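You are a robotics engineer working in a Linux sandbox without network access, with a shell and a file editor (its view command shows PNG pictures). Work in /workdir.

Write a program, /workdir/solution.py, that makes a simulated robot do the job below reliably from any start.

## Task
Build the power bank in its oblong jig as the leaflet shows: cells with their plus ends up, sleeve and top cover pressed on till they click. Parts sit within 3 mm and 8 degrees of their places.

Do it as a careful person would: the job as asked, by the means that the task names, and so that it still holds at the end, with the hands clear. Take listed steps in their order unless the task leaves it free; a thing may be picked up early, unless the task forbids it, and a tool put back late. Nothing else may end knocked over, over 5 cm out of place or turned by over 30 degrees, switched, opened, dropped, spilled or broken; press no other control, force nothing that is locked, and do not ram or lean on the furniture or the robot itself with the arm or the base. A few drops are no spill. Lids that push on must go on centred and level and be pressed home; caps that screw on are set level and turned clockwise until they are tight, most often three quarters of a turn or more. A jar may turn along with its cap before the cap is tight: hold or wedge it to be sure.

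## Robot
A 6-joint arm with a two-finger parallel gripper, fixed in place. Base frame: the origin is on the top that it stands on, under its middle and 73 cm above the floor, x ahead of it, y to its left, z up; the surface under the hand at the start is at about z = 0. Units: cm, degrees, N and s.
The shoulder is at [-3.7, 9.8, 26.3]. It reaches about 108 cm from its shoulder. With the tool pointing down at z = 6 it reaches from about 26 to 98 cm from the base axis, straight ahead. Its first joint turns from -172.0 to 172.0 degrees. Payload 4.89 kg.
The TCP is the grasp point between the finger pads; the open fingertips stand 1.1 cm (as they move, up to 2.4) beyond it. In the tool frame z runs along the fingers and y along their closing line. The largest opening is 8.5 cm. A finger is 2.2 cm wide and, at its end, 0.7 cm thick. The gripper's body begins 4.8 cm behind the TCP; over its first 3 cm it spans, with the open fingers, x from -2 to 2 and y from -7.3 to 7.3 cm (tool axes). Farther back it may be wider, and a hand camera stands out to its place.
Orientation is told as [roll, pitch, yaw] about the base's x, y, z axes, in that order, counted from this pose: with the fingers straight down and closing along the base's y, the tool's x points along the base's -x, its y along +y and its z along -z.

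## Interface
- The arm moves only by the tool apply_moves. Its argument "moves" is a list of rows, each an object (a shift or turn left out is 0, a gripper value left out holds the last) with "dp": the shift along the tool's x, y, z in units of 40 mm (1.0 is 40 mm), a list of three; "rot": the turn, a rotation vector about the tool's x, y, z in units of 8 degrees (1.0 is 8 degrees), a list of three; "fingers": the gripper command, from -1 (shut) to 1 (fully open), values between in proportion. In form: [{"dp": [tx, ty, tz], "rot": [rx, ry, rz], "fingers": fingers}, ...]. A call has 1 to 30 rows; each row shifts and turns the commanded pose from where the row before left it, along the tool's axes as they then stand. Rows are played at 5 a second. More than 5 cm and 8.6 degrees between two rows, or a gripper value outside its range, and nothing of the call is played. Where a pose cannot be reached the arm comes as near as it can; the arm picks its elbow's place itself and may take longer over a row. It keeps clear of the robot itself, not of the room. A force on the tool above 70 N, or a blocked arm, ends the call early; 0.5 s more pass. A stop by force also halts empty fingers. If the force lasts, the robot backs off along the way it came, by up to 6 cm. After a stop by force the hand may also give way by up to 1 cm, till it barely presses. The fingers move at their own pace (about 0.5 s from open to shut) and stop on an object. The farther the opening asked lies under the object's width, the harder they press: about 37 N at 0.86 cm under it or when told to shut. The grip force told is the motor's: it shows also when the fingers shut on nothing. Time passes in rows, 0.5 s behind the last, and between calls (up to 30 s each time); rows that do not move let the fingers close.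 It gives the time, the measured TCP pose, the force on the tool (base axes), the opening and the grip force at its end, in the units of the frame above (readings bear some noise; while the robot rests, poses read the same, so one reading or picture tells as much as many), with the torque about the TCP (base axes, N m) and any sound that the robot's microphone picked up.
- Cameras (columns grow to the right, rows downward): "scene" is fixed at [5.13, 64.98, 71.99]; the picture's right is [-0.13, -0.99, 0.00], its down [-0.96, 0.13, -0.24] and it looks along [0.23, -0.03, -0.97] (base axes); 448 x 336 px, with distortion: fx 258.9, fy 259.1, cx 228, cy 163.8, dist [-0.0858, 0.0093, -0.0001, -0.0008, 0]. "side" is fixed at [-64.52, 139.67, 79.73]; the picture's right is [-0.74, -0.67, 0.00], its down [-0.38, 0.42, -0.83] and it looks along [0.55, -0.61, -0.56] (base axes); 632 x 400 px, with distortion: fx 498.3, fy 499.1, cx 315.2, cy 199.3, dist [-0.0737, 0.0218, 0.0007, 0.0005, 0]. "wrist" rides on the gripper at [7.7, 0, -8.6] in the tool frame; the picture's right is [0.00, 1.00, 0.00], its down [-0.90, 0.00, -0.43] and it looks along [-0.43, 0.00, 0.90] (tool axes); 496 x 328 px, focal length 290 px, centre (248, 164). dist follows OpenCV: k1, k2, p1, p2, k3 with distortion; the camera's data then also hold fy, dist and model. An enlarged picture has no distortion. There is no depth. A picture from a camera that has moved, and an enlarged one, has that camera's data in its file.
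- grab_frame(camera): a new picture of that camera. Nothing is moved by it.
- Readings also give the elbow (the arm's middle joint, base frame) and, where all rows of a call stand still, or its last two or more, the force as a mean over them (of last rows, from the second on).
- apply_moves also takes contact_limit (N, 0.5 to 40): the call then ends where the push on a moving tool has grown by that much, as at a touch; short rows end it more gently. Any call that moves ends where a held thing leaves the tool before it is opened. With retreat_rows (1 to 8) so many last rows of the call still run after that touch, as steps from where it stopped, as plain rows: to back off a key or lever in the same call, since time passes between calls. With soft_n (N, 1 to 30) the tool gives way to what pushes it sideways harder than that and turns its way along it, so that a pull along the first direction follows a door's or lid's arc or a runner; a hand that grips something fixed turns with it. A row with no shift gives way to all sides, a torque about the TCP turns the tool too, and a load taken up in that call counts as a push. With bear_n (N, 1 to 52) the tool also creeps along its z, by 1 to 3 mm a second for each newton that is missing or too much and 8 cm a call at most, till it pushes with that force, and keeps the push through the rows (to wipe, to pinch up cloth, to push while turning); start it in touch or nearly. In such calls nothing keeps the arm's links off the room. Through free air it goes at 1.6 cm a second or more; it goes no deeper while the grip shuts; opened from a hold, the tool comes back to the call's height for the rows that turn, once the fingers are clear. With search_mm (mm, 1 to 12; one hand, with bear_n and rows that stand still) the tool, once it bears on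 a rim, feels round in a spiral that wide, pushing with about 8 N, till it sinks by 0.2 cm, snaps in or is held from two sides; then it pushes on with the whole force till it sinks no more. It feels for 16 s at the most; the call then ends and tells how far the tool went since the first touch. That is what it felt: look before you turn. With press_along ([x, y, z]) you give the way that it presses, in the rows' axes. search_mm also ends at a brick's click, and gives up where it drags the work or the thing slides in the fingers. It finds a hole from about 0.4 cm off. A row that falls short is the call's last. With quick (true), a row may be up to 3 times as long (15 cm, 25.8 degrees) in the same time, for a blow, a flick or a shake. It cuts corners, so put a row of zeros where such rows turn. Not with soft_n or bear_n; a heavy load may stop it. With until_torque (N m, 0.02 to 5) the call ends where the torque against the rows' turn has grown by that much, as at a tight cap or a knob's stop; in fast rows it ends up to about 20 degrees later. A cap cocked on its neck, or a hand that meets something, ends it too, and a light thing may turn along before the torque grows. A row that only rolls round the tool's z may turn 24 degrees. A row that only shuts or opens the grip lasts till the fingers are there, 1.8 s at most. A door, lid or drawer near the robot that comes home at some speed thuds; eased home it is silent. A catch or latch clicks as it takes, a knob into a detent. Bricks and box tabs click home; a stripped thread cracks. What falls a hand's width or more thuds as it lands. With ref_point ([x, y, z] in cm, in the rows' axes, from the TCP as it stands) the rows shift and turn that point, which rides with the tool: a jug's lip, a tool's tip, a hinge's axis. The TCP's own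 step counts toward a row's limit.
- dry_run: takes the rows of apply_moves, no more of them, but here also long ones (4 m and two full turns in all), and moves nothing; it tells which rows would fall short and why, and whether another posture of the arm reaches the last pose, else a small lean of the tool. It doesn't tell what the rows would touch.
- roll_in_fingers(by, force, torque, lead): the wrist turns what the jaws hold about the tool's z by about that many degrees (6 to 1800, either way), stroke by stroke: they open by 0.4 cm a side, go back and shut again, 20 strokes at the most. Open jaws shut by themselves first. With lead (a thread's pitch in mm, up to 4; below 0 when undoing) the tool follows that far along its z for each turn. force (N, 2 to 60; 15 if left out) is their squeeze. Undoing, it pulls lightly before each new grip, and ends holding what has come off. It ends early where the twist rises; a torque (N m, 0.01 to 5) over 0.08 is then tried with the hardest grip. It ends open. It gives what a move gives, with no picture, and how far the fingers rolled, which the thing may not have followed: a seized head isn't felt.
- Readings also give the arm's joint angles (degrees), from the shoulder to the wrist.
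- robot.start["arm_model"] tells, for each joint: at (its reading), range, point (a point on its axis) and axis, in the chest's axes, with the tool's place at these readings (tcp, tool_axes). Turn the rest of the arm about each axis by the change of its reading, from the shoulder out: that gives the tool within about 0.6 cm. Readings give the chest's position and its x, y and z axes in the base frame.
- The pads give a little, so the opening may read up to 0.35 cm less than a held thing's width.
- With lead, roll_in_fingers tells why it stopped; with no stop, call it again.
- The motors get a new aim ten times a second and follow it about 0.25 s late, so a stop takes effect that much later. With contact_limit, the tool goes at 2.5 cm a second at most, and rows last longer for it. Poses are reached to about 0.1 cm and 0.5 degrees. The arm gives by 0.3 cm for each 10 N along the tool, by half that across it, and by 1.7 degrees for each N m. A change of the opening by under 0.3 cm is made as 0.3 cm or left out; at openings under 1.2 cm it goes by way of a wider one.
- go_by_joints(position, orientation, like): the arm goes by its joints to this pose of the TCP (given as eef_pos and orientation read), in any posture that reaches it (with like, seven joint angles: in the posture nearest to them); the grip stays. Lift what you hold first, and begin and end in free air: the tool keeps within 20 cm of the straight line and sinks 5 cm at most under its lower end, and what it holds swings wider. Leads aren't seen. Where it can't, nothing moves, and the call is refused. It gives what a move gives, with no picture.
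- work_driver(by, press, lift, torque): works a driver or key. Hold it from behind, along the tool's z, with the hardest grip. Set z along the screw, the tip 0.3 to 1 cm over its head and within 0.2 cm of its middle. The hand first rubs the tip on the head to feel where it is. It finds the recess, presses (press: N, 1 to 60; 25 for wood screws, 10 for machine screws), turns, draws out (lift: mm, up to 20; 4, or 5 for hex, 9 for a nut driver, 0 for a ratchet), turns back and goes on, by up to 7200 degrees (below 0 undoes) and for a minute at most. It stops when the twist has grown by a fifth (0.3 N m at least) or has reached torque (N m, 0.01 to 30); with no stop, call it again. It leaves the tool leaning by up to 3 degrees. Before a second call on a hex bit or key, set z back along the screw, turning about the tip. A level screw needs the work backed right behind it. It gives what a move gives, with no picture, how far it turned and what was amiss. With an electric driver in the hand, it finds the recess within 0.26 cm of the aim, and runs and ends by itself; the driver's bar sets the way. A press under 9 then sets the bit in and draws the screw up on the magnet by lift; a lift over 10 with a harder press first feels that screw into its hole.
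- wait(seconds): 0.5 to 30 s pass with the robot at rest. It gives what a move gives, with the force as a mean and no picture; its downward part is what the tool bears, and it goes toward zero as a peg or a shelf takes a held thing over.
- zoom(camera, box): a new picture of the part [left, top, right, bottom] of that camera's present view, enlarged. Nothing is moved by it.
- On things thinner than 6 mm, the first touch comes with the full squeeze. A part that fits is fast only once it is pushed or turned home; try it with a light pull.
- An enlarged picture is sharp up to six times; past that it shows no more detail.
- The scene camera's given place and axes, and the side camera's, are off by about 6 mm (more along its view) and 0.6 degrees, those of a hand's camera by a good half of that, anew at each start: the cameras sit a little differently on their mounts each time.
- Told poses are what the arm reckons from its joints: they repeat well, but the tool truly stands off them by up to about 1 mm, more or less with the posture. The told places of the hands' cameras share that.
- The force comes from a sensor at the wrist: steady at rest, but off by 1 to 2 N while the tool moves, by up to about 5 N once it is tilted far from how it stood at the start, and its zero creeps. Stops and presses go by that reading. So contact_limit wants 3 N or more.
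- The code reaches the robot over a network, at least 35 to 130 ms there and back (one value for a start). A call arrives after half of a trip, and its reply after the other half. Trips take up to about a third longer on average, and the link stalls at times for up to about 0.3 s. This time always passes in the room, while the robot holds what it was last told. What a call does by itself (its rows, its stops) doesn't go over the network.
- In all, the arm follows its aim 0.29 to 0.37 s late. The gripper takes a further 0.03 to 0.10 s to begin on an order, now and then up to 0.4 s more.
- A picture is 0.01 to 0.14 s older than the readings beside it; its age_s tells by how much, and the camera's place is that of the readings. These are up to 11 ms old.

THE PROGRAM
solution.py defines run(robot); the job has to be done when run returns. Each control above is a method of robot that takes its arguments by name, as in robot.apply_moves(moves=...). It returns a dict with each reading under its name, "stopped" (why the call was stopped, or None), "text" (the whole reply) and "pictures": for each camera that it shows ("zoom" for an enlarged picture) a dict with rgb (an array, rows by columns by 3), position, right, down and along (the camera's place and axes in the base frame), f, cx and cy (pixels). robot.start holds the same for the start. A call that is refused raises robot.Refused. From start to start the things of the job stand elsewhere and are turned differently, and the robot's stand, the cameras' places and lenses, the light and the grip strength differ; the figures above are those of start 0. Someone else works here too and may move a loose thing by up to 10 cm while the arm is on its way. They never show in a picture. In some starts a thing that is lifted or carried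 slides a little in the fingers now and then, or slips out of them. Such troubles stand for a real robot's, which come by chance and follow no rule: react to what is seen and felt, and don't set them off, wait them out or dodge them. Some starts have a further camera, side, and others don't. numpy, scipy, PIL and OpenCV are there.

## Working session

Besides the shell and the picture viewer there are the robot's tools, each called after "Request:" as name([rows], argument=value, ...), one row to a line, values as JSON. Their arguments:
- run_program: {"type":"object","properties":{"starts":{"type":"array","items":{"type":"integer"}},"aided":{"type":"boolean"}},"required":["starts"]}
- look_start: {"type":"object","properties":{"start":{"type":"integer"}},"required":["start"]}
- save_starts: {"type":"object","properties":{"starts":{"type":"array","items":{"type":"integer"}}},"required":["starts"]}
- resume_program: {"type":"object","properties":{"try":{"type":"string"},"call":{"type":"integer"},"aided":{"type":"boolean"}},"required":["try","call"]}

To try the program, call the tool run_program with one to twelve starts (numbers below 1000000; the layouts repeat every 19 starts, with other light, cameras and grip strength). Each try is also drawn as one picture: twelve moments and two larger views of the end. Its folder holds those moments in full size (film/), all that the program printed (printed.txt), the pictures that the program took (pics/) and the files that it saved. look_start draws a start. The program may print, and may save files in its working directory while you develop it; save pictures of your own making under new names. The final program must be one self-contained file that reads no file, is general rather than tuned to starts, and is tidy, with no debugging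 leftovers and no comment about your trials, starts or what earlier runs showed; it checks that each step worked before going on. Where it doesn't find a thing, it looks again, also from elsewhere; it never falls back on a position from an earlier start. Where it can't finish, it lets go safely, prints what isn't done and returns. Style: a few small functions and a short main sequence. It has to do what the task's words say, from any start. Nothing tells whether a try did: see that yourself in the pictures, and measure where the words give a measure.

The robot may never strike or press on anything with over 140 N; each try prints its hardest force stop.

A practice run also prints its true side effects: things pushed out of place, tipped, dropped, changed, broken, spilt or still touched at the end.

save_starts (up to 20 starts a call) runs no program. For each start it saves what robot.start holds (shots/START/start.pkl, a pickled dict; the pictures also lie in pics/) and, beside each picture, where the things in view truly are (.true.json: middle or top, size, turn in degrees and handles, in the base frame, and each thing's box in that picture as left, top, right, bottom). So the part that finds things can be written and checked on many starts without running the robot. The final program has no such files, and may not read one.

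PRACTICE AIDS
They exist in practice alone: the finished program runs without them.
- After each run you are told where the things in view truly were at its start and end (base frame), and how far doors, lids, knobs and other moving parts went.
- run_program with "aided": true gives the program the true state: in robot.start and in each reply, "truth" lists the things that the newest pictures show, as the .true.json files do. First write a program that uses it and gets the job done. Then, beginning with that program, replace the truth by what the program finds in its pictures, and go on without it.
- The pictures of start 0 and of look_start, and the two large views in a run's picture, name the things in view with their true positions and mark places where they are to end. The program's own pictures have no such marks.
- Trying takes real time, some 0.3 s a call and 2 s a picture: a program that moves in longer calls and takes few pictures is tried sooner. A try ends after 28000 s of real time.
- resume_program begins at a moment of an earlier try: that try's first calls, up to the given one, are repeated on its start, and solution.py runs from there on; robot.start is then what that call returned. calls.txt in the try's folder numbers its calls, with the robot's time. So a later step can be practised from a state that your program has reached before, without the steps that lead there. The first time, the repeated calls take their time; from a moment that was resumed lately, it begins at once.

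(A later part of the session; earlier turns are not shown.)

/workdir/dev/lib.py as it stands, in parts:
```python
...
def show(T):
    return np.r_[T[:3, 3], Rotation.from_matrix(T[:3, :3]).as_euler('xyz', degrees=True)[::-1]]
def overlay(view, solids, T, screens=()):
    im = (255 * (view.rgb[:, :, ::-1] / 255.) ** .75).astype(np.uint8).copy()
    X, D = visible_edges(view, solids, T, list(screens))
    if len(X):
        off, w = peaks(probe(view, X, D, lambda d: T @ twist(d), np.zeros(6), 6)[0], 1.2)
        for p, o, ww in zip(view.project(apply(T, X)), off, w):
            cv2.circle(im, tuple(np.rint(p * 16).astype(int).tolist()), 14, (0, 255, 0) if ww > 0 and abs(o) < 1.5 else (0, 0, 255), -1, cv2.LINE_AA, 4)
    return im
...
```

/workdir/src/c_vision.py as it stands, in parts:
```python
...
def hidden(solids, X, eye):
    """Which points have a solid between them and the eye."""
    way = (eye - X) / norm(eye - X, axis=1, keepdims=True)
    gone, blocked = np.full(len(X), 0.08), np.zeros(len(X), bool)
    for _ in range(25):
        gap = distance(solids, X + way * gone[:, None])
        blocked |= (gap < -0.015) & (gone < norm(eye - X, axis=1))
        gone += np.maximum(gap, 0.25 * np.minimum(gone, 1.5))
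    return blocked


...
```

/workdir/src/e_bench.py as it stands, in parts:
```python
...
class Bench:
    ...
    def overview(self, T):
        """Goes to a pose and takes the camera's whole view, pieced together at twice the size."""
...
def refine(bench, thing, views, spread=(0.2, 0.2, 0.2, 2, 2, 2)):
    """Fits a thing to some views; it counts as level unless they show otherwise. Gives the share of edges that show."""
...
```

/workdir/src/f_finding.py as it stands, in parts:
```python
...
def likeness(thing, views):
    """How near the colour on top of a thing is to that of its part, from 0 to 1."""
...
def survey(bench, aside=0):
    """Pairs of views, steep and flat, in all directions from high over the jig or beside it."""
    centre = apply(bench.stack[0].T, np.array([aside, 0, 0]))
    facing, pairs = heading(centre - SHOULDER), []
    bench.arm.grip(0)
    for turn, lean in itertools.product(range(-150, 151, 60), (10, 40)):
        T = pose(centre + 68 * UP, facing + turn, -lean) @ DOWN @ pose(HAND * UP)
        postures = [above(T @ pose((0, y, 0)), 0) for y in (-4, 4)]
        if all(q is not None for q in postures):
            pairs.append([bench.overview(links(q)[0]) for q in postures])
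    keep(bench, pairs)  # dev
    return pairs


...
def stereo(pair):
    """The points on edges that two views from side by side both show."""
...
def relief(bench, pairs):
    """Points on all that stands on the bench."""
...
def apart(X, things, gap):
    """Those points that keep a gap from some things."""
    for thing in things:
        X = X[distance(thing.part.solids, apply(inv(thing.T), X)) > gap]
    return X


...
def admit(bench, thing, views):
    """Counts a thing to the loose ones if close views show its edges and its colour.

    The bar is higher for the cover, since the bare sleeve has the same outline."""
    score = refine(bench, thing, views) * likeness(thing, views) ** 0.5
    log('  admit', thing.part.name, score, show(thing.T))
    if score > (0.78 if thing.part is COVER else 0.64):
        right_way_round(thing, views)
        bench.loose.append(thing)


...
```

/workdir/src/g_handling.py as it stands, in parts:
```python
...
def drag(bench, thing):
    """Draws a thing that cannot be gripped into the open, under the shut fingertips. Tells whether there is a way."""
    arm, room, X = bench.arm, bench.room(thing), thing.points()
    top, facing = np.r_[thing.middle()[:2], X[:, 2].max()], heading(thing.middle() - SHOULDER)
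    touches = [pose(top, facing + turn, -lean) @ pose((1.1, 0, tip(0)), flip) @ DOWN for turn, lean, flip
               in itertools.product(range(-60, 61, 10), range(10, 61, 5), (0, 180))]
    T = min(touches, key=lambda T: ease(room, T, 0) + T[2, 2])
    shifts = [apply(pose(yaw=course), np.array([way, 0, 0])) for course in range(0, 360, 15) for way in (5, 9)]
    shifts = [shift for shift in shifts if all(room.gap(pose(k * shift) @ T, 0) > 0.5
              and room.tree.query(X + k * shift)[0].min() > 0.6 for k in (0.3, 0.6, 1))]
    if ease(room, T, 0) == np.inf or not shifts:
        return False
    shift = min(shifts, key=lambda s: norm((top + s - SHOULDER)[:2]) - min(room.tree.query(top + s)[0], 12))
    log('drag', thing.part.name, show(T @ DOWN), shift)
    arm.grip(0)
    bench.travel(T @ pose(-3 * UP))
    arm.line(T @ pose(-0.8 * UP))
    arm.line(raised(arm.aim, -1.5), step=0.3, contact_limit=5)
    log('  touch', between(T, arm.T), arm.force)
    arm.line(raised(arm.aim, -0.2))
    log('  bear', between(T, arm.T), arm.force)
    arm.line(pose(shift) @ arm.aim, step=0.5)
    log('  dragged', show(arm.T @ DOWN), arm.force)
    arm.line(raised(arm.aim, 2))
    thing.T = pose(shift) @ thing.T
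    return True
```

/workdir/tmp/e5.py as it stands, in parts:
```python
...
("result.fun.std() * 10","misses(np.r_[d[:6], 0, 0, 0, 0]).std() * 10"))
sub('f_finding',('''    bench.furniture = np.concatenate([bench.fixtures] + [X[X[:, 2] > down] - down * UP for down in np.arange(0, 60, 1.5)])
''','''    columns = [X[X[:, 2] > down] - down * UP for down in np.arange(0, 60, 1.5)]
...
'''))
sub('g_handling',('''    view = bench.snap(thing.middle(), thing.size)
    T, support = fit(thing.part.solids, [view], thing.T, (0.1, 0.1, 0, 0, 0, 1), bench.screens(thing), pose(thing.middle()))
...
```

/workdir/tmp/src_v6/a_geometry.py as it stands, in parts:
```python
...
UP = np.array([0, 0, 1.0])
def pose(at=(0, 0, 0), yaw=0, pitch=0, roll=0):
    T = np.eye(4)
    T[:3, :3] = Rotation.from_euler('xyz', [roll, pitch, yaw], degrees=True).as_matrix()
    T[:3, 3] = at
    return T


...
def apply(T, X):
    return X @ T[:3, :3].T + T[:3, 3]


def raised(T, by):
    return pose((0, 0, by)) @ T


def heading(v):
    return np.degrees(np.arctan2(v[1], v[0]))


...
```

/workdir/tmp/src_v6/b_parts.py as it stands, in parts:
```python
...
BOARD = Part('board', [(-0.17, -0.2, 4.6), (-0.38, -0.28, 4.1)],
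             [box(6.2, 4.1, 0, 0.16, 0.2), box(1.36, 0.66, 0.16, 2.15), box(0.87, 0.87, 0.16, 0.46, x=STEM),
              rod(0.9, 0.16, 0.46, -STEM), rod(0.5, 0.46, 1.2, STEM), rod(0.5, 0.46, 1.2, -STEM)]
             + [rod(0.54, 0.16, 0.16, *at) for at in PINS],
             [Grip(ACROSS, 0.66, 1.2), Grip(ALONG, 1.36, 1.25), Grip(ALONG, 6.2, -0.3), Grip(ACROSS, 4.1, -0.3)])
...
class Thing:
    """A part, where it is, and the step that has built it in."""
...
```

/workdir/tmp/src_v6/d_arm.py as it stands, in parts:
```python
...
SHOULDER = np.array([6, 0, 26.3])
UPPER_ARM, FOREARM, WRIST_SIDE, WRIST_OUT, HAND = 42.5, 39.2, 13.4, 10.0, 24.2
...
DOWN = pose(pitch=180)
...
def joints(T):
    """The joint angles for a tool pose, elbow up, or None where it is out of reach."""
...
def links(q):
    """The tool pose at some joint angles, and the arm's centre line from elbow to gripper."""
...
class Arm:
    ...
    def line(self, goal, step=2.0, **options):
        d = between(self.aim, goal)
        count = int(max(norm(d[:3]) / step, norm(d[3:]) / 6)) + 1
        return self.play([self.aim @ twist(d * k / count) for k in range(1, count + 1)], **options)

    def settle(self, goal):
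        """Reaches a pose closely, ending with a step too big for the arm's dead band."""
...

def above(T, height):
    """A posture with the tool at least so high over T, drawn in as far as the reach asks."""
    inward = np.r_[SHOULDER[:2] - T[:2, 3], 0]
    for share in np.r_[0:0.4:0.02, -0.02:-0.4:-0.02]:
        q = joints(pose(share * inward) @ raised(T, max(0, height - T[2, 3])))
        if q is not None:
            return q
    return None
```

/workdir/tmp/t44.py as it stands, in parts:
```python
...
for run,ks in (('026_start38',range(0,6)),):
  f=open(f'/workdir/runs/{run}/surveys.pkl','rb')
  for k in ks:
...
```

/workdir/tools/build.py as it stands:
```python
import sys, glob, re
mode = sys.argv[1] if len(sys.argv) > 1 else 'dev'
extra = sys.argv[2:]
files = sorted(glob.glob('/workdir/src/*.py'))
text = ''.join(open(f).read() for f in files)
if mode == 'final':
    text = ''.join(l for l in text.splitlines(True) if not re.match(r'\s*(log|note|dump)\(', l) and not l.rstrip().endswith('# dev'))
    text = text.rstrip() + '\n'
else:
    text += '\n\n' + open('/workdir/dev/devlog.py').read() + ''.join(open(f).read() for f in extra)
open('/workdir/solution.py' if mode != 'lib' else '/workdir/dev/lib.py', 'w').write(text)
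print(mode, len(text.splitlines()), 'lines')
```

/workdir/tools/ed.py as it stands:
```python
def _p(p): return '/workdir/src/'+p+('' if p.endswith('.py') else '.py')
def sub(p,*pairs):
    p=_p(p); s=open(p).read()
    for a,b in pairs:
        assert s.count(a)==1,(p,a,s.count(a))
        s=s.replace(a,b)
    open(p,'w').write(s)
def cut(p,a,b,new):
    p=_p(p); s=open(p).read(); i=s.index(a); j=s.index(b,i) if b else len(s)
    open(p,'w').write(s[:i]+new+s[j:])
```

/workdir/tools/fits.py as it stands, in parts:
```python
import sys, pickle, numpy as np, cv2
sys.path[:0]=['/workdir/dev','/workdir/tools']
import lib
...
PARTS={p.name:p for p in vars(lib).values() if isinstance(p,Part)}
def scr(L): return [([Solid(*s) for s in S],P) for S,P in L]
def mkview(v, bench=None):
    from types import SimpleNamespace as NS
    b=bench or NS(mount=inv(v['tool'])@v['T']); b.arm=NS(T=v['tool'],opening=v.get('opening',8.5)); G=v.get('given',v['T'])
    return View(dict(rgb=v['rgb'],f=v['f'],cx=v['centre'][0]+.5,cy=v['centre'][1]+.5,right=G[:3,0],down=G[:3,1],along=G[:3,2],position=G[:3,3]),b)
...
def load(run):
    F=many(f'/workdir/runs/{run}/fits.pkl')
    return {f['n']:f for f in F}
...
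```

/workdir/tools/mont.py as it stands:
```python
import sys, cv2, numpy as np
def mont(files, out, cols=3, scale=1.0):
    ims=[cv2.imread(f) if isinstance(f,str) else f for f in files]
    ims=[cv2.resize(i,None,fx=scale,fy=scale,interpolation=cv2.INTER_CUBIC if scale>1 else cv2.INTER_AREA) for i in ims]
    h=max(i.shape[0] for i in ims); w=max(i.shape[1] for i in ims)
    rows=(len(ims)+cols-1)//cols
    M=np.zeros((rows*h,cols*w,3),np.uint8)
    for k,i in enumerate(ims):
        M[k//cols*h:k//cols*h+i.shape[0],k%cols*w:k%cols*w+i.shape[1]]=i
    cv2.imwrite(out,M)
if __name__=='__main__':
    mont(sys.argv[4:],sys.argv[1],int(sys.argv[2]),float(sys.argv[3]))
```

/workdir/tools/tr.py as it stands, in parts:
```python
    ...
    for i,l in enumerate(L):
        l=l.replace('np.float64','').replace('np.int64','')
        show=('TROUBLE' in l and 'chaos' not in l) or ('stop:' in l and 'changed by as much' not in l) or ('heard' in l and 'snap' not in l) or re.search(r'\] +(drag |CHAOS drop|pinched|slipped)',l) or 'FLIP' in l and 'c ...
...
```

Request:
run_program(starts=[54,40,41,48,53,55])

```text
start 54: the program ran to its end; ended at 1335 s after 909 calls; force stops 0; side effects: none; picture: runs/027_start54/film.png
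truly, at the start (base frame, cm): black bottom cap middle [77.2, -4.2, 0.9], turned 3.0 degrees; yellow cell spacer middle [46.2, -1.7, 1.1], turned -94.0 degrees; green round cell middle [67.8, 8.1, 3.3], turned -48.0 degrees; green round cell middle [49.5, 7.1, 3.3], turned -15.0 degrees; green round cell middle [45.0, 33.5, 3.3], turned -42.0 degrees; green round cell middle [65.9, 2.0, 3.3], turned 16.0 degrees; green round cell middle [41.7, 11.0, 3.3], turned -31.0 degrees; green round cell middle [57.5, -8.1, 3.3], turned 100.0 degrees; orange cell spacer middle [76.2, 4.9, 1.4], turned -93.0 degrees; blue contact plate middle [95.2, -1.0, 1.2], turned -10.0 degrees; green converter board middle [68.0, 25.7, 1.1], turned -73.0 degrees; red push cap middle [61.9, 27.0, 1.0], turned 3.0 degrees; white torch lens middle [103.7, -5.9, 0.9], turned 154.0 degrees; teal case sleeve middle [102.7, 13.4, 2.7], turned 52.0 degrees; black top cover middle [88.6, 24.9, 0.6], turned -56.0 degrees; wooden cell block middle [49.0, 17.0, 0.8], turned 0.0 degrees
truly, at the end (base frame, cm): black bottom cap middle [68.0, 14.5, 1.9], turned 180.0 degrees; yellow cell spacer middle [68.0, 14.5, 2.5], turned 0.0 degrees; green round cell middle [68.0, 13.4, 4.8], turned -117.0 degrees; green round cell middle [65.9, 13.4, 4.8], turned 3.0 degrees; green round cell middle [70.1, 15.5, 4.8], turned -69.0 degrees; green round cell middle [68.0, 15.5, 4.8], turned 113.0 degrees; green round cell middle [70.1, 13.4, 4.8], turned -47.0 degrees; green round cell middle [65.9, 15.5, 4.8], turned 117.0 degrees; orange cell spacer middle [68.0, 14.5, 8.3], turned 180.0 degrees; blue contact plate middle [68.1, 14.5, 8.5], turned 0.0 degrees; green converter board middle [68.1, 14.5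, 9.8], turned 0.0 degrees; red push cap middle [70.2, 14.5, 10.2], turned -4.0 degrees; white torch lens middle [66.0, 14.5, 10.1], turned 136.0 degrees; teal case sleeve middle [68.0, 14.5, 6.3], turned 180.0 degrees; black top cover middle [68.0, 14.5, 10.5], turned 0.0 degrees; wooden cell block middle [49.0, 17.0, 0.8], turned 0.0 degrees
The power bank is built.

start 40: the program ran to its end; ended at 1147 s after 731 calls; force stops 0; side effects: none; picture: runs/027_start40/film.png
truly, at the start (base frame, cm): black bottom cap middle [62.4, -5.4, 0.9], turned -161.0 degrees; yellow cell spacer middle [49.5, 3.5, 1.1], turned 17.0 degrees; green round cell middle [67.2, 27.3, 3.3], turned 69.0 degrees; green round cell middle [72.0, 6.5, 3.3], turned -71.0 degrees; green round cell middle [61.8, 1.4, 3.3], turned -86.0 degrees; green round cell middle [69.4, -0.7, 3.3], turned 102.0 degrees; green round cell middle [90.5, 15.3, 3.3], turned 63.0 degrees; green round cell middle [47.2, 20.6, 3.3], turned -63.0 degrees; orange cell spacer middle [83.9, -2.5, 1.4], turned -140.0 degrees; blue contact plate middle [93.3, 4.9, 1.2], turned 18.0 degrees; green converter board middle [84.4, 6.8, 1.1], turned 51.0 degrees; red push cap middle [94.0, 17.5, 1.0], turned 170.0 degrees; white torch lens middle [101.0, 2.0, 0.9], turned 31.0 degrees; teal case sleeve middle [107.4, 18.2, 2.7], turned 68.0 degrees; black top cover middle [94.5, 25.3, 0.6], turned 7.0 degrees; orange back cover middle [32.5, 14.5, 3.4], turned 0.0 degrees
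truly, at the end (base frame, cm): black bottom cap middle [78.0, 14.5, 1.9], turned -180.0 degrees; yellow cell spacer middle [77.9, 14.5, 2.5], turned 0.0 degrees; green round cell middle [75.8, 13.4, 4.8], turned 56.0 degrees; green round cell middle [77.9, 13.4, 4.8], turned -22.0 degrees; green round cell middle [80.0, 13.4, 4.8], turned -86.0 degrees; green round cell middle [75.8, 15.5, 4.8], turned 113.0 degrees; green round cell middle [78.0, 15.5, 4.8], turned 151.0 degrees; green round cell middle [80.1, 15.5, 4.8], turned -78.0 degrees; orange cell spacer middle [77.9, 14.5, 8.3], turned -180.0 degrees; blue contact plate middle [77.9, 14.5, 8.5], turned 1.0 degrees; green converter board middle [77.9, 14.5, 9.8], turned 1.0 degrees; red push cap middle [80.1, 14.5, 10.2], turned 162.0 degrees; white torch lens middle [75.9, 14.4, 10.1], turned 40.0 degrees; teal case sleeve middle [78.0, 14.5, 6.3], turned -180.0 degrees; black top cover middle [78.0, 14.5, 10.5], turned 0.0 degrees; white spacer block middle [93.3, 4.9, 0.5], turned 18.0 degrees
The power bank is built.

start 41: the program ran to its end; ended at 2441 s after 1953 calls; force stops 0; side effects: none; picture: runs/027_start41/film.png
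truly, at the start (base frame, cm): black bottom cap middle [43.4, -41.5, 0.9], turned 118.0 degrees; yellow cell spacer middle [58.5, -16.1, 1.1], turned -58.0 degrees; green round cell middle [37.1, -45.8, 3.3], turned 2.0 degrees; green round cell middle [65.6, -27.8, 3.3], turned 118.0 degrees; green round cell middle [79.5, -42.4, 3.3], turned 121.0 degrees; green round cell middle [41.7, -28.7, 3.3], turned -30.0 degrees; green round cell middle [50.9, -52.0, 3.3], turned -139.0 degrees; green round cell middle [53.8, -46.3, 3.3], turned 139.0 degrees; orange cell spacer middle [60.8, -55.4, 1.4], turned 43.0 degrees; blue contact plate middle [76.8, -74.6, 1.2], turned -24.0 degrees; green converter board middle [84.6, -55.6, 1.1], turned -171.0 degrees; red push cap middle [68.1, -71.6, 1.0], turned -172.0 degrees; white torch lens middle [50.8, -57.6, 0.9], turned 45.0 degrees; teal case sleeve middle [100.0, -48.0, 2.7], turned 39.0 degrees; black top cover middle [70.3, -61.8, 0.6], turned -172.0 degrees; orange back cover middle [33.2, -12.7, 3.4], turned -45.0 degrees
truly, at the end (base frame, cm): black bottom cap middle [65.4, -44.8, 1.9], turned -45.0 degrees; yellow cell spacer middle [65.4, -44.8, 2.5], turned -45.0 degrees; green round cell middle [67.7, -45.5, 4.8], turned -178.0 degrees; green round cell middle [63.2, -44.0, 4.8], turned 130.0 degrees; green round cell middle [66.2, -44.0, 4.8], turned 26.0 degrees; green round cell middle [66.2, -47.0, 4.8], turned -26.0 degrees; green round cell middle [64.7, -42.5, 4.8], turned -131.0 degrees; green round cell middle [64.7, -45.5, 4.8], turned 158.0 degrees; orange cell spacer middle [65.4, -44.8, 8.3], turned -45.0 degrees; blue contact plate middle [65.5, -44.8, 8.5], turned -45.0 degrees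; green converter board middle [65.5, -44.8, 9.8], turned -45.0 degrees; red push cap middle [66.9, -46.3, 10.2], turned -157.0 degrees; white torch lens middle [64.0, -43.3, 10.1], turned 68.0 degrees; teal case sleeve middle [65.4, -44.8, 6.3], turned 135.0 degrees; black top cover middle [65.4, -44.8, 10.5], turned 135.0 degrees; wooden cell block middle [53.8, -29.7, 0.8], turned -45.0 degrees
The power bank is built.

start 48: the program ran to its end; ended at 1944 s after 1492 calls; force stops 0; side effects: none; picture: runs/027_start48/film.png
truly, at the start (base frame, cm): black bottom cap middle [66.5, -2.9, 0.9], turned 122.0 degrees; yellow cell spacer middle [55.8, -4.3, 1.1], turned 17.0 degrees; green round cell middle [50.9, 2.5, 3.3], turned 164.0 degrees; green round cell middle [48.7, 12.3, 3.3], turned 100.0 degrees; green round cell middle [54.7, 26.6, 3.3], turned -126.0 degrees; green round cell middle [59.6, 7.3, 3.3], turned 23.0 degrees; green round cell middle [79.4, 24.2, 3.3], turned 131.0 degrees; green round cell middle [61.1, 26.7, 3.3], turned 73.0 degrees; orange cell spacer middle [90.2, 9.8, 1.4], turned -11.0 degrees; blue contact plate middle [100.9, -3.7, 1.2], turned -22.0 degrees; green converter board middle [101.3, 34.5, 1.1], turned 104.0 degrees; red push cap middle [68.7, 16.9, 1.0], turned 174.0 degrees; white torch lens middle [71.7, 6.1, 0.9], turned 85.0 degrees; teal case sleeve middle [86.1, -1.0, 2.7], turned -142.0 degrees; black top cover middle [89.6, 24.4, 0.6], turned 37.0 degrees; wooden cell block middle [59.0, 17.0, 0.8], turned 0.0 degrees
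truly, at the end (base frame, cm): black bottom cap middle [78.0, 14.5, 1.9], turned 180.0 degrees; yellow cell spacer middle [78.0, 14.5, 2.5], turned 0.0 degrees; green round cell middle [80.1, 15.5, 4.8], turned 172.0 degrees; green round cell middle [80.1, 13.4, 4.8], turned 93.0 degrees; green round cell middle [75.9, 15.6, 4.8], turned -135.0 degrees; green round cell middle [78.0, 15.5, 4.8], turned 116.0 degrees; green round cell middle [78.0, 13.4, 4.8], turned 42.0 degrees; green round cell middle [75.9, 13.5, 4.8], turned 67.0 degrees; orange cell spacer middle [78.0, 14.5, 8.3], turned 0.0 degrees; blue contact plate middle [78.0, 14.5, 8.5], turned 0.0 degrees; green converter board middle [78.0, 14.5, 9.8], turned 1.0 degrees; red push cap middle [80.1, 14.5, 10.2], turned 169.0 degrees; white torch lens middle [75.9, 14.5, 10.1], turned 69.0 degrees; teal case sleeve middle [78.0, 14.5, 6.3], turned 0.0 degrees; black top cover middle [78.0, 14.5, 10.5], turned -180.0 degrees; leaflet middle [73.6, 43.9, 13.3], turned -10.0 degrees
The power bank is built.

start 53: the program ran to its end; ended at 1148 s after 727 calls; force stops 0; side effects: none; picture: runs/027_start53/film.png
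truly, at the start (base frame, cm): black bottom cap middle [46.2, -41.4, 0.9], turned -143.0 degrees; yellow cell spacer middle [36.8, -37.3, 1.1], turned -8.0 degrees; green round cell middle [66.5, -31.8, 3.3], turned -104.0 degrees; green round cell middle [57.5, -39.2, 3.3], turned 26.0 degrees; green round cell middle [58.8, -22.1, 3.3], turned -125.0 degrees; green round cell middle [47.6, -48.9, 3.3], turned 166.0 degrees; green round cell middle [58.3, -12.1, 3.3], turned 11.0 degrees; green round cell middle [60.3, -58.0, 3.3], turned -170.0 degrees; orange cell spacer middle [56.2, -52.8, 1.4], turned -161.0 degrees; blue contact plate middle [68.6, -73.0, 1.2], turned -55.0 degrees; green converter board middle [76.2, -38.9, 1.1], turned 107.0 degrees; red push cap middle [96.6, -47.5, 1.0], turned -55.0 degrees; white torch lens middle [47.4, -56.9, 0.9], turned -156.0 degrees; teal case sleeve middle [90.2, -61.2, 2.7], turned 167.0 degrees; black top cover middle [71.6, -57.3, 0.6], turned -78.0 degrees; wooden cell block middle [53.7, -29.7, 0.8], turned -45.0 degrees
truly, at the end (base frame, cm): black bottom cap middle [65.4, -44.9, 1.9], turned 135.0 degrees; yellow cell spacer middle [65.4, -44.9, 2.5], turned -45.0 degrees; green round cell middle [66.2, -44.2, 4.8], turned 159.0 degrees; green round cell middle [64.7, -45.7, 4.8], turned -41.0 degrees; green round cell middle [66.2, -47.1, 4.8], turned -140.0 degrees; green round cell middle [64.7, -42.7, 4.8], turned -179.0 degrees; green round cell middle [67.7, -45.7, 4.8], turned 0.0 degrees; green round cell middle [63.2, -44.2, 4.8], turned -142.0 degrees; orange cell spacer middle [65.5, -44.9, 8.3], turned 135.0 degrees; blue contact plate middle [65.5, -44.9, 8.5], turned -45.0 degrees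; green converter board middle [65.5, -44.9, 9.8], turned -45.0 degrees; red push cap middle [66.9, -46.4, 10.2], turned -117.0 degrees; white torch lens middle [64.0, -43.4, 10.1], turned -142.0 degrees; teal case sleeve middle [65.4, -44.9, 6.3], turned 135.0 degrees; black top cover middle [65.4, -44.9, 10.5], turned 135.0 degrees; wooden cell block middle [53.7, -29.7, 0.8], turned -45.0 degrees
The power bank is built.

start 55: the program ran to its end; ended at 1379 s after 944 calls; force stops 0; side effects: none; picture: runs/027_start55/film.png
truly, at the start (base frame, cm): black bottom cap middle [66.3, -3.9, 0.9], turned -82.0 degrees; yellow cell spacer middle [81.4, 1.0, 1.1], turned 122.0 degrees; green round cell middle [57.9, 8.0, 3.3], turned -78.0 degrees; green round cell middle [59.4, 3.4, 3.3], turned -11.0 degrees; green round cell middle [71.6, 26.4, 3.3], turned -56.0 degrees; green round cell middle [77.4, 27.8, 3.3], turned 23.0 degrees; green round cell middle [65.4, 3.9, 3.3], turned -27.0 degrees; green round cell middle [66.3, 25.8, 3.3], turned 110.0 degrees; orange cell spacer middle [91.2, -3.4, 1.4], turned 178.0 degrees; blue contact plate middle [101.1, -2.4, 1.2], turned 3.0 degrees; green converter board middle [93.3, 17.8, 1.7], turned 117.0 degrees; red push cap middle [54.4, 25.4, 1.0], turned -175.0 degrees; white torch lens middle [88.4, 5.9, 0.9], turned -91.0 degrees; teal case sleeve middle [101.3, 29.9, 2.7], turned 172.0 degrees; black top cover middle [90.5, 24.6, 0.6], turned 97.0 degrees; wooden cell block middle [59.0, 17.0, 0.8], turned 0.0 degrees
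truly, at the end (base frame, cm): black bottom cap middle [78.0, 14.5, 1.9], turned 0.0 degrees; yellow cell spacer middle [77.9, 14.5, 2.5], turned 180.0 degrees; green round cell middle [80.0, 13.5, 4.8], turned -68.0 degrees; green round cell middle [80.0, 15.6, 4.8], turned 0.0 degrees; green round cell middle [77.9, 15.5, 4.8], turned 17.0 degrees; green round cell middle [77.9, 13.5, 4.8], turned -57.0 degrees; green round cell middle [75.8, 15.6, 4.8], turned -20.0 degrees; green round cell middle [75.8, 13.4, 4.8], turned 118.0 degrees; orange cell spacer middle [77.9, 14.5, 8.3], turned -180.0 degrees; blue contact plate middle [78.0, 14.5, 8.5], turned 0.0 degrees; green converter board middle [78.0, 14.5, 9.8], turned 0.0 degrees; red push cap middle [80.1, 14.5, 10.2], turned 164.0 degrees; white torch lens middle [75.9, 14.5, 10.1], turned -90.0 degrees; teal case sleeve middle [78.0, 14.5, 6.3], turned 180.0 degrees; black top cover middle [78.0, 14.5, 10.5], turned 0.0 degrees; leaflet middle [73.0, 44.2, 13.3], turned -7.0 degrees
The power bank is built.
```

```bash
cd /workdir; python3 tools/tr.py 027 | cut -c1-150; grep -h "PUT contact" runs/027*/log.txt | cut -c9-100
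```

```text
== 027_start40 [  979] ['peak MB 362']
43 rearr bottom cap 0,0 tool -30
== 027_start41 [ 2107] ['peak MB 479']
45  admit board 0.89 [84.57, -55.57, 0.01, 9.16, -0.0, 0.0]
62  slipped [65.1, -44.8, 8.7, -45.0, -0.4, -0.1] 
86  admit yellow spacer 0.85 [65.68, -43.72, 2.87, -29.16, 5.0, 22.85]
92  slipped [65.3, -45.0, 9.0, -121.5, 22.9, -5.7] 
122  admit yellow spacer 0.91 [65.74, -43.97, 2.78, 147.53, -1.31, -5.62]
139  slipped [53.6, -46.1, 9.9, -48.3, -0.0, 0.1] 0.
155  pinched 4.0 49.4
163  admit cell 0.84 [53.8, -46.14, 0.05, 22.41, 0.0, -0.0]
181 TROUBLE there is no free way
239  slipped [42.3, -47.7, 17.6, -67.8, -0.1, 0.1] 
258  admit cell 0.71 [37.17, -45.93, 0.86, 0.0, 90.0, -13.68]
259  way round -0.3 -0.2 FLIP
273  way round -0.3 0.2 FLIP
274 rearr cell 0,0 tool 65
304 rearr contact plate 0,0 tool -35
358 drag sleeve [99.3, -47.6, 7.9, -27.0, -40.0, -0.0] [-8.6, -2.3, 0.0]
372  heard : thud
374  slipped [45.2, -50.2, 8.1, 128.9, -25.1, 0.0] 
386  admit sleeve 0.88 [50.03, -53.13, 2.67, -133.15, 0.0, 90.0]
== 027_start48 [ 1764] ['peak MB 476']
55 TROUBLE the yellow spacer is no longer where it was
79  admit yellow spacer 0.97 [61.32, -5.05, 0.03, 7.43, -0.0, 0.0]
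182 drag board [100.9, 33.3, 4.6, -110.1, 50.0, 0.0] [-4.5, -7.7, 0.0]
188 TROUBLE the board is no longer where it was
202  admit board 0.91 [100.93, 33.84, 0.06, 104.12, -0.0, -0.0]
206 drag board [100.6, 32.9, 4.7, 69.6, -45.0, 0.0] [-0.0, -9.0, 0.0]
212 TROUBLE the board is no longer where it was
226  admit board 0.97 [100.73, 31.38, 0.11, 105.22, 0.0, -0.0]
230 TROUBLE the board cannot be gripped
250  admit board 0.96 [100.77, 31.34, 0.06, 105.18, -0.0, -0.0]
254 drag board [100.5, 30.8, 4.7, 68.3, -35.0, 0.0] [-0.0, -9.0, 0.0]
== 027_start53 [  968] ['peak MB 362']
59  PUT yellow spacer [-0.0, -0.0, 1.1, 0.0, -0.2, -0.0] [-0.2, 0.0, -0.9] False
177 rearr push cap 0,0 tool -35
199 drag sleeve [89.7, -60.6, 7.9, -45.9, -35.0, 0.0] [-4.5, 7.7, 0.0]
== 027_start54 [ 1154] ['peak MB 476']
135 TROUBLE the orange spacer is no longer where it was
152  admit orange spacer 0.97 [71.99, 1.83, 0.01, 75.9, -0.0, -0.0]
== 027_start55 [ 1136] ['peak MB 471']
43  admit board 0.69 [93.2, 17.98, 0.48, 116.4, -8.76, -2.21]
150  in hand [0.1, -0.0, 0.1, 0.1, -3.0, -0.2] 0.9 4.0
190 drag sleeve [101.4, 30.0, 8.0, 7.4, -20.0, 0.0] [-2.3, -8.6, 0.0]
249  heard : thud
251  slipped [88.4, 21.9, 17.2, 73.3, 0.2, 0.2] 0.0
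256  admit top cover 0.58 [77.94, 14.53, 9.38, -0.4, -0.9, -5.38]
262  admit top cover 0.82 [89.4, 23.07, -0.02, -94.08, 0.0, 0.0]
  PUT contact plate [-0.02, 0.06, -0.32, 0.16, -0.12, -0.01] [-0.5, 0.5, 5.6] False
  PUT contact plate [-0.04, -0.0, 0.2, 0.06, -0.12, 0.18] [-0.3, -1.5, 0.5] False
  PUT contact plate [-0.08, -0.01, -0.02, -0.06, -0.15, -0.05] [-0.5, 0.1, -0.6] False
  PUT contact plate [-0.06, -0.02, -0.18, 0.06, 0.14, 0.2] [0.8, 0.0, -0.1] False
  PUT contact plate [-0.02, -0.0, -0.29, -0.04, 0.12, 0.12] [-0.4, -0.5, 0.3] False
  PUT contact plate [-0.09, 0.03, -0.13, 0.08, 0.02, -0.04] [-1.0, 0.1, 1.2] False
  PUT contact plate [0.02, -0.01, -0.36, -0.02, -0.07, 0.13] [-0.3, -1.3, 5.5] False
```

View /workdir/runs/027_start54/film.png

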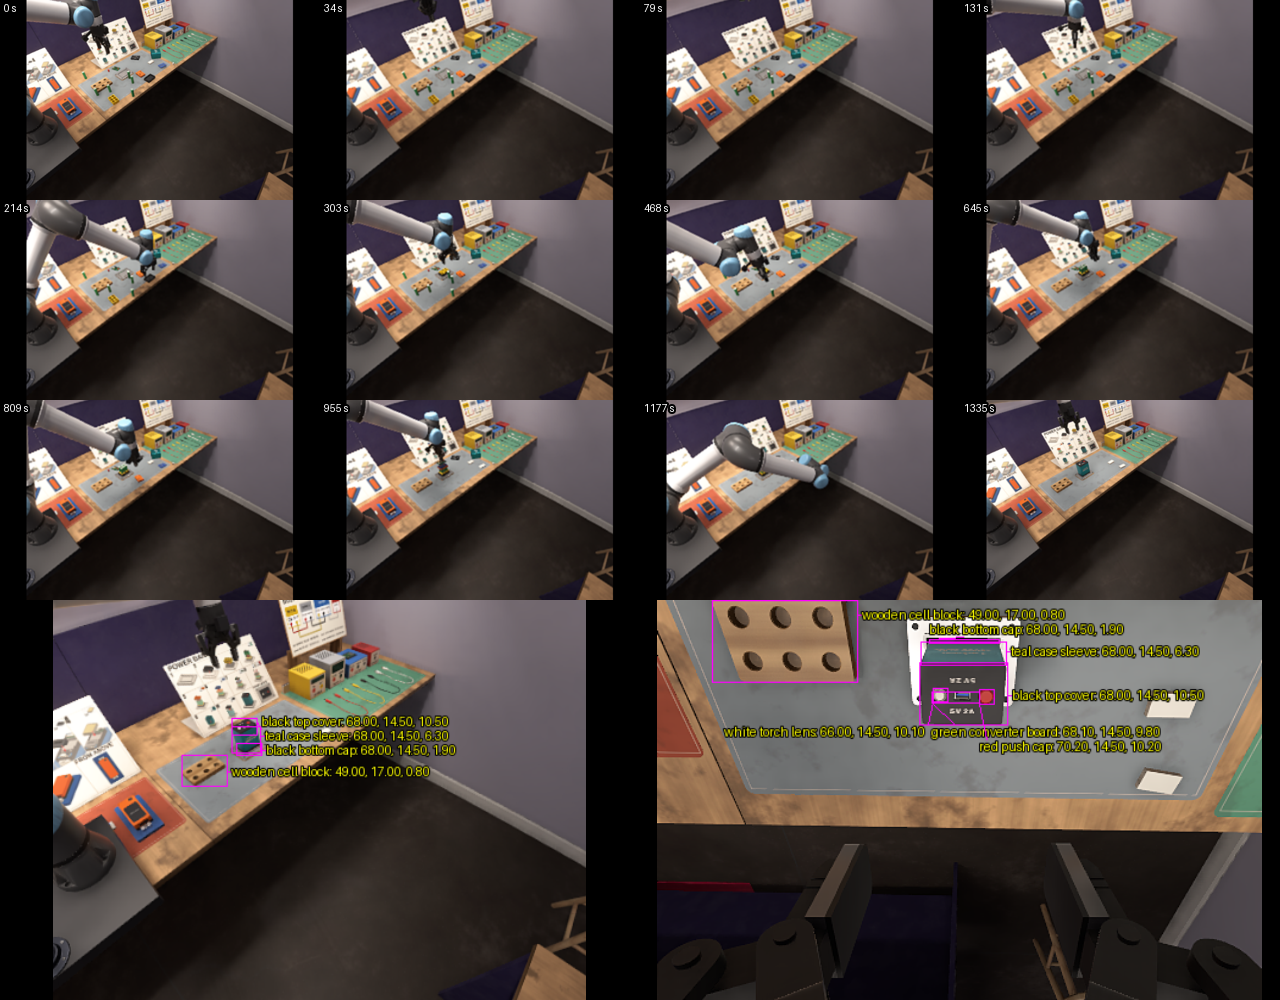

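```bash
cd /workdir && f() { sed -n "$2p" runs/$1/log.txt | sed 's/stopped in row \([0-9]*\): the force.*"\]/row \1/' | cut -c9-150 | sed 's/np.float64//g'; echo; }; grep -n "board" runs/027_start55/log.txt | head -8 | cut -c1-150; f 027_start41 152,183 | grep -v refine;  f 027_start41 256,275 | grep "cell\|way"; f 027_start53 56,63; f 027_start48 181,262 | grep "board\|touch\|bear\|dragg" | grep -v search
```

```text
41:[  293]   found board 0.43 [93.34, 17.96, 0.0, 115.0, 0.0, 0.0]
42:[  298] fit024 refine board [93.3, 18.02, 0.33, 116.1, -7.91, -1.76] sup 0.92 d [0.07, 0.01, 0.33, -1.68, -7.93, 0.98]
43:[  312] fit025 refine board [93.2, 17.98, 0.48, 116.4, -8.76, -2.21] sup 0.78 d [0.03, 0.1, 0.15, -0.41, -0.86, 0.26]
44:[  312]   admit board 0.69 [93.2, 17.98, 0.48, 116.4, -8.76, -2.21]
155:[  670] fit066 refine board [93.15, 17.98, 0.61, 116.79, -9.47, -1.15] sup 0.93 d [0.04, 0.04, 0.13, 1.12, -0.73, 0.37]
157:[  671] pick board [93.36, 17.41, 4.2, 116.79, -9.47, -1.15] 0.66
158:[  674] fit067 pre board [93.19, 18.03, 0.61, 116.81, -9.47, -1.15] sup 0.95 d [0.03, -0.06, -0.01, 0.0, -0.0, 0.01]
160:[  681] fit068 hand board [77.95, 14.59, 11.47, -0.03, -0.49, 0.37] sup 0.92 d [0.06, -0.08, 0.0, 0.34, -0.81, -0.03]
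missing ['cell']
   pinched 4.05 49.41
  admit cell 0.15 [64.61, -45.6, 1.56, -44.68, 0.0, 0.0]
  clumps [(76, [53.9, -46.1, 3.9]), (4, [76.8, -71.6, 0.9]), (4, [43.9, 9.0, 6.8])]
  search cell 25 [(94, (0.85), 1), (94, (0.85), 1), (94, (0.85), 1), (94, (0.85), 1), (94, (
  stray cell 0.83 [53.84, -46.08, 0.35, -24.91, 1.13, 0.12]
  search cell 25 [(142, (0.99), 0), (141, (0.99), 0), (140, (0.99), 0), (140, (0.99), 0), (139, np.flo
  admit cell 0.84 [53.8, -46.14, 0.05, 22.41, 0.0, -0.0]
  way round 0.1 -0.3 
  way round 0.09 -0.3 
pick cell [53.79, -46.17, 7.85, -72.76, -0.0, -0.0] 1.82
fit085 pre cell [53.83, -46.17, 0.01, 17.25, 0.0, -0.0] sup 0.97 d [0.04, -0.01, 0.0, -0.0, -0.0, 0.01]
  grip 1.8 1.82 [0.0, 0.0, -0.1]
fit086 hand cell [64.6, -45.55, 5.6, 45.27, -0.19, -0.28] sup 0.89 d [0.01, 0.0, 0.04, -0.08, -0.19, 0.03]
  in hand [0.02, -0.02, -0.04, -0.19, -0.08, -0.03] 0.89 1.8
  PUT cell [-0.05, -0.04, 0.05, 0.22, 0.21, 0.14] [-0.2, -0.1, -1.1] False
  way round 0.1 -0.3 
PLACED cell True [-0.07, 0.05, 0.06, -0.0, 0.0, 0.53] [-0.07, -1.04, 1.63, 15.83, 0.0, 0.0]
  way round 0.1 -0.3 
pick cell [50.84, -51.94, 7.82, -64.43, 0.0, -0.0] 1.82
fit089 pre cell [50.89, -51.94, -0.02, -19.28, 0.0, -0.0] sup 0.93 d [0.04, 0.02, -0.0, -0.0, 0.0, 0.15]
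  grip 1.8 1.82 [-0.4, 0.0, 0.0]
TROUBLE there is no free way
   stop: row 15 [47.03, -43.45, 7.8, -64.5, -0.1, 0.0] 1.8

  stray cell 0.83 [37.25, -45.87, 0.81, 94.46, 75.91, 80.66]
  search cell 25 [(83, (0.86), 89), (82, (0.86), 89), (81, (0.78), 90), (81, (0.86), 89), (81, np.floa
fit125 refine cell [37.17, -45.93, 0.86, 0.0, 90.0, -13.68] sup 0.81 d [-0.06, 0.02, 0.01, 0.21, 1.14, -14.93]
  admit cell 0.71 [37.17, -45.93, 0.86, 0.0, 90.0, -13.68]
  way round -0.3 -0.23 FLIP
fit126 refine cell [41.66, -28.69, 0.01, 11.84, 0.0, -0.0] sup 0.97 d [0.17, 0.03, 0.09, -0.0, 0.0, 68.71]
  way round 0.09 -0.3 
pick cell [41.66, -28.69, 7.85, -63.16, 0.0, -0.0] 1.82
fit127 pre cell [41.71, -28.68, 0.01, 12.08, 0.0, -0.0] sup 0.97 d [0.06, -0.0, -0.0, -0.0, 0.0, 0.25]
fit128 hand cell [66.14, -47.12, 9.98, 15.49, 0.02, 0.33] sup 0.97 d [0.05, -0.07, -0.08, 0.07, -0.16, 0.05]
  PUT cell [0.08, -0.01, -0.08, 0.05, -0.47, -0.03] [-0.2, -1.4, -0.8] False
fit129 refine cell [66.05, -47.04, 1.57, -161.58, 0.0, -0.0] sup 0.97 d [-0.14, 0.07, 0.01, -0.73, -0.06, -176.88]
  way round 0.1 -0.3 
PLACED cell True [0.05, -0.06, 0.01, -0.0, 0.0, 3.09] [2.05, -1.08, 1.58, -116.61, 0.0, -0.0]
fit130 refine cell [43.35, -44.46, 0.88, 0.0, 90.0, 166.57] sup 0.82 d [0.02, -0.03, 0.13, -0.0, -0.39, -180.0]
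  way round -0.3 0.21 FLIP
rearrange cell [39.9, -44.84, 0.0, 0.0, 0.0, 0.0] [41.75, -44.84, 5.92, 0.0, 65.0, 0.0]
  grip 4.48 4.5 [0.0, 0.2, 0.3]
fit031 hand yellow spacer [65.34, -44.97, 4.81, 134.9, 0.69, 0.22] sup 0.98 d [0.04, 0.02, 0.04, 0.02, 0.39, 0.07]
  in hand [0.06, -0.02, -0.04, 0.02, -0.39, -0.08] 0.98 4.48
   stop: row 5 [65.46, -44.89, 6.3, -44.9, 0.6, 0.1] 4.48
  PUT yellow spacer [-0.01, -0.03, 1.16, 0.02, -0.21, -0.04] [-0.2, 0.0, -0.9] False
   stop: row 7 [65.42, -44.86, 5.12, -44.8, 0.2, 0.1] 4.48
  PUT yellow spacer [0.01, -0.02, -0.02, 0.02, 0.19, 0.06] [-0.1, 0.0, 0.9] False
fit032 refine yellow spacer [65.43, -44.89, 1.32, 135.18, 0.0, -0.0] sup 0.97 d [-0.06, 0.01, -0.03, 0.08, 0.31, -0.02]

fit083 refine board [101.35, 34.45, 0.06, 104.09, 0.0, -0.0] sup 0.7 d [0.02, 0.06, -0.04, 0.0, 0.0, 0.15]
drag board [100.96, 33.37, 4.61, -110.14, 50.0, 0.0] [-4.5, -7.79, 0.0]
  touch [-0.45, 0.04, -0.51, -0.15, 0.1, 0.04] [0.2, 1.0, 0.5]
  bear [-0.47, 0.04, -0.49, -0.07, 0.1, -0.02] [-0.8, 1.3, 2.9]
  dragged [96.34, 24.86, 4.34, -110.2, 50.0, 0.1] [-0.5, 1.3, -0.7]
fit084 refine board [96.85, 26.65, 0.06, 104.09, 0.0, -0.0] sup 0.0 d [-0.0, 0.0, 0.0, 0.0, -0.0, -0.0]
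TROUBLE the board is no longer where it was
missing ['board']
fit089 refine board [78.14, 14.5, 8.54, -0.08, -0.0, 0.0] sup 0.54 d [0.03, -0.0, -0.13, 0.0, -0.0, -0.05]
  admit board 0.25 [78.11, 14.5, 8.67, -0.04, 0.0, 0.0]
  stray board 0.92 [101.01, 33.83, 0.1, 104.16, -0.33, -1.27]
fit090 refine board [100.93, 33.84, 0.06, 104.12, -0.0, -0.0] sup 0.95 d [-0.0, 0.01, 0.0, 0.4, 0.23, -0.07]
  admit board 0.91 [100.93, 33.84, 0.06, 104.12, -0.0, -0.0]
fit091 refine board [100.92, 33.83, 0.09, 104.17, 0.0, -0.0] sup 0.83 d [-0.01, 0.01, 0.03, -0.0, 0.0, 0.04]
drag board [100.6, 32.95, 4.73, 69.61, -45.0, 0.0] [-0.0, -9.0, 0.0]
  touch [0.43, -0.07, -0.43, -0.33, 0.2, -0.13] [-0.4, 0.8, 0.8]
  bear [0.43, -0.06, -0.41, -0.23, 0.1, -0.13] [-1.5, 1.0, 3.0]
  dragged [100.39, 23.35, 4.41, 69.7, -44.9, 0.2] [-0.4, 1.5, -0.8]
fit092 refine board [100.96, 24.9, 0.04, 104.65, 0.0, -0.0] sup 0.04 d [0.07, -0.05, -0.05, 0.0, 0.0, 0.48]
TROUBLE the board is no longer where it was
missing ['board']
fit097 refine board [78.12, 14.51, 8.49, 0.11, -0.0, 0.0] sup 0.57 d [0.01, 0.01, -0.17, 0.0, -0.0, 0.15]
  admit board 0.31 [78.11, 14.5, 8.67, -0.04, 0.0, 0.0]
  stray board 0.93 [100.81, 31.31, 0.1, 105.16, -0.17, -1.0]
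fit098 refine board [100.73, 31.38, 0.11, 105.22, 0.0, -0.0] sup 0.97 d [0.01, 0.03, 0.02, 0.41, -0.14, 0.05]
  admit board 0.97 [100.73, 31.38, 0.11, 105.22, 0.0, -0.0]
fit099 refine board [100.75, 31.32, 0.08, 105.19, 0.0, -0.0] sup 0.98 d [-0.06, -0.01, -0.02, -0.0, -0.0, -0.03]
TROUBLE the board cannot be gripped
missing ['board']
fit104 refine board [78.12, 14.52, 8.52, -0.03, -0.0, 0.0] sup 0.53 d [0.01, 0.02, -0.15, 0.0, -0.0, 0.01]
  admit board 0.25 [78.11, 14.5, 8.67, -0.04, 0.0, 0.0]
  stray board 0.38 [43.47, 20.19, 1.57, 89.02, -1.62, 117.29]
  stray board 0.65 [100.91, 31.39, 0.01, 105.51, -0.38, -1.09]
  stray board 0.37 [101.54, -3.73, 1.76, 169.42, 17.1, 152.72]
  stray board 0.29 [36.31, 14.18, 3.61, 91.41, 3.19, 126.51]
fit105 refine board [100.77, 31.34, 0.06, 105.18, -0.0, -0.0] sup 0.97 d [-0.0, 0.01, 0.01, 0.52, 0.13, -0.06]
  admit board 0.96 [100.77, 31.34, 0.06, 105.18, -0.0, -0.0]
fit106 refine board [100.75, 31.35, 0.01, 105.25, -0.0, -0.0] sup 0.97 d [0.01, 0.01, -0.05, 0.0, -0.0, 0.07]
drag board [100.57, 30.89, 4.77, 68.31, -35.0, 0.0] [-0.0, -9.0, 0.0]
  touch [0.39, 0.05, -0.37, -0.14, 0.1, 0.09] [-0.1, 0.7, 0.5]
  bear [0.38, 0.05, -0.36, -0.04, 0.1, 0.09] [-1.3, 0.7, 3.3]
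  dragged [100.36, 21.49, 4.82, 68.3, -35.1, 0.1] [-0.2, 2.5, 4.9]
fit107 refine board [100.81, 22.43, 0.02, 105.24, 0.0, -0.0] sup 0.97 d [0.06, -0.08, 0.01, -0.0, 0.0, -0.01]
pick board [100.2, 22.26, 3.63, 15.24, -15.0, -0.0] 1.36
```

```bash
cd /workdir && python3 tools/build.py lib && cat > tmp/t46.py <<'E'
import sys,glob
sys.path[:0]=['/workdir/tools']
from fits import *
from types import SimpleNamespace as NS
for run in sys.argv[1:]:
  f=open(f'/workdir/runs/{run}/surveys.pkl','rb'); k=-1; out=[]
  while k<6:
    try: s=pickle.load(f); k+=1
    except EOFError: break
    pairs=[[mkview(v) for v in p] for p in s['pairs']]
    J=s['stack'][0][1]
    per=[stereo(p) for p in pairs]
    out.append(dict(per=[x.astype(np.float32) for x in per],stack=s['stack'],loose=s['loose']))
    b=NS(stack=[Thing(PARTS[n],T) for n,T in s['stack']],loose=[Thing(PARTS[n],T) for n,T in s['loose']])
    lib.stereo=lambda p,per=per,pairs=pairs: per[[q is p for q in pairs].index(True)]
    X=relief(b,pairs); lib.stereo=stereo
    Y=apart(X,b.stack+b.loose,1.3)
    Z=apply(inv(J),Y); m=(abs(Z[:,0])<40)&(abs(Z[:,1])<19)&(Z[:,2]>9); Z=Z[m]; Y=Y[m]
    txt=''
    if len(Z)>1:
        lab=fclusterdata(Z[:3000],2.5,'distance')
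        for l in set(lab):
            c=Y[:3000][lab==l]; src=[i for i,x in enumerate(per) if (norm(x-c.mean(0),axis=1)<3).sum()>5]
            txt+=f' {(lab==l).sum()}@{Z[:3000][lab==l].mean(0).round().astype(int).tolist()}{src}'
    print(run,k,len(X),txt,flush=True)
  pickle.dump(out,open(f'/workdir/tmp/per_{run}.pkl','wb'))
E
(python3 tmp/t46.py 027_start41 027_start48 027_start54 027_start40 027_start53 027_start55 > tmp/o1.txt & python3 tmp/t46.py 026_start26 026_start44 026_start39 > tmp/o2.txt; wait); cat tmp/o1.txt tmp/o2.txt | cut -c1-260
```

```text
lib 1407 lines
027_start41 0 15935 
027_start41 1 14934 
027_start41 2 13644 
027_start41 3 9714  10@[5, -3, 48][8]
027_start41 4 14098 
027_start41 5 13675 
027_start41 6 13020 
027_start48 0 16146  15@[39, 15, 15][4] 1@[39, 9, 13][4, 5, 7]
027_start48 1 15723 
027_start48 2 13809 
027_start48 3 8590  14@[2, -4, 42][8] 42@[7, -2, 47][8]
027_start48 4 15918 
027_start54 0 14644 
027_start54 1 13405 
027_start40 0 16267 
027_start53 0 15082 
027_start55 0 14074 
027_start55 1 11603 
026_start26 0 15424 
026_start26 1 12993 
026_start26 2 13116 
026_start26 3 13193 
026_start26 4 12724 
026_start26 5 12430 
026_start26 6 12201 
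026_start44 0 13546 
026_start44 1 13300 
026_start44 2 11658 
026_start44 3 13388 
026_start44 4 12243 
026_start44 5 12246 
026_start44 6 11958 
026_start39 0 15098 
026_start39 1 12693 
026_start39 2 11445 
026_start39 3 11980 
026_start39 4 11195 
026_start39 5 11830  3@[0, 0, 11][0, 2, 4, 6, 8, 10]
026_start39 6 11583 
```

```bash
cd /workdir && cat > tmp/e6.py <<'E'
import sys; sys.path[:0]=['/workdir/tools']
from ed import *
sub('g_handling',("    arm.line(T @ pose(-0.8 * UP))\n","    arm.settle(raised(T, 0.8))\n"))
cut('d_arm','def above',None,'''def drawn_in(T):
    """T, and then T shifted farther and farther towards the arm or away from it."""
    inward = np.r_[SHOULDER[:2] - T[:2, 3], 0]
    return (pose(share * inward) @ T for share in np.r_[0:0.4:0.02, -0.02:-0.4:-0.02])


def above(T, height):
    """A posture with the tool at least so high over T, drawn in as far as the reach asks, or None."""
    postures = map(joints, drawn_in(raised(T, max(0, height - T[2, 3]))))
    return next((q for q in postures if q is not None), None)


''')
sub('f_finding',('''        T = pose(centre + 68 * UP, facing + turn, -lean) @ DOWN @ pose(HAND * UP)
        postures = [above(T @ pose((0, y, 0)), 0) for y in (-4, 4)]
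        if all(q is not None for q in postures):
            pairs.append([bench.overview(links(q)[0]) for q in postures])
''','''        for T in drawn_in(pose(centre + 68 * UP, facing + turn, -lean) @ DOWN @ pose(HAND * UP)):
            places = [T @ pose((0, y, 0)) for y in (-4, 4)]
            if all(joints(place) is not None for place in places):
                pairs.append([bench.overview(place) for place in places])
                break
'''),
('''    score = refine(bench, thing, views) * likeness(thing, views) ** 0.5
''','''    score = max(refine(bench, thing, views) for _ in range(2)) * likeness(thing, views) ** 0.5
'''))
E
python3 tmp/e6.py && python3 tools/build.py lib && cat > tmp/t47.py <<'E'
import sys
sys.path[:0]=['/workdir/tools']
from fits import *
from types import SimpleNamespace as NS
lib.note=lambda *a:None
f=load('027_start55')[25]; t=Thing(BOARD,f['guess']); vs=[mkview(v) for v in f['views']]
b=NS(screens=lambda t: scr(f['screens']))
for k in range(3): print(refine(b,t,vs), show(t.T).round(2), likeness(t,vs))
mont([overlay(v,t.part.solids,t.T,scr(f['screens'])) for v in vs],'/workdir/tmp/a.png',2,1)
for c in ((68,14.5),(78,14.5),(14.5,67),(14.5,72),(65.5,-44.8),(88,14.5),(72.5,-52),(58,14.5)):
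    c=np.r_[c,0]; facing=heading(c-SHOULDER); o=[]
    for turn, lean in itertools.product(range(-150, 151, 60), (10, 40)):
        T0=pose(c + 68 * UP, facing + turn, -lean) @ DOWN @ pose(HAND * UP)
        for T in drawn_in(T0):
            if all(joints(T@pose((0,y,0))) is not None for y in (-4,4)): o.append(round(norm(T[:3,3]-T0[:3,3]))); break
        else: o.append(None)
    print(c,o)
E
python3 tmp/t47.py
```

```text
lib 1410 lines
0.7830319888734353 [ 93.2   17.98   0.48 116.4   -8.76  -2.21] 0.7732095594543367
0.8463648834019204 [ 93.19  17.99   0.54 116.74  -9.39  -2.47] 0.7757240917228381
0.8476190476190476 [ 93.18  17.99   0.55 116.78  -9.74  -2.63] 0.7763920626473482
[68.  14.5  0. ] [0, 0, 0, 0, 0, 0, 0, 0, 0, 0, 0, 0]
[78.  14.5  0. ] [0, 0, 0, 0, 0, 0, 0, 0, 0, 0, 0, 1]
[14.5 67.   0. ] [0, 0, 0, 0, 0, 0, 0, 0, 0, 0, 0, 0]
[14.5 72.   0. ] [0, 0, 0, 0, 0, 0, 0, 0, 0, 0, 0, 0]
[ 65.5 -44.8   0. ] [0, 1, 0, 0, 0, 0, 0, 0, 0, 0, 0, 2]
[88.  14.5  0. ] [6, 10, 7, 7, 3, 4, 5, 4, 7, 8, 6, 11]
[ 72.5 -52.    0. ] [6, 11, 8, 7, 5, 6, 5, 6, 8, 9, 6, 11]
[58.  14.5  0. ] [0, 0, 0, 0, 0, 0, 0, 0, 0, 0, 0, 0]
```

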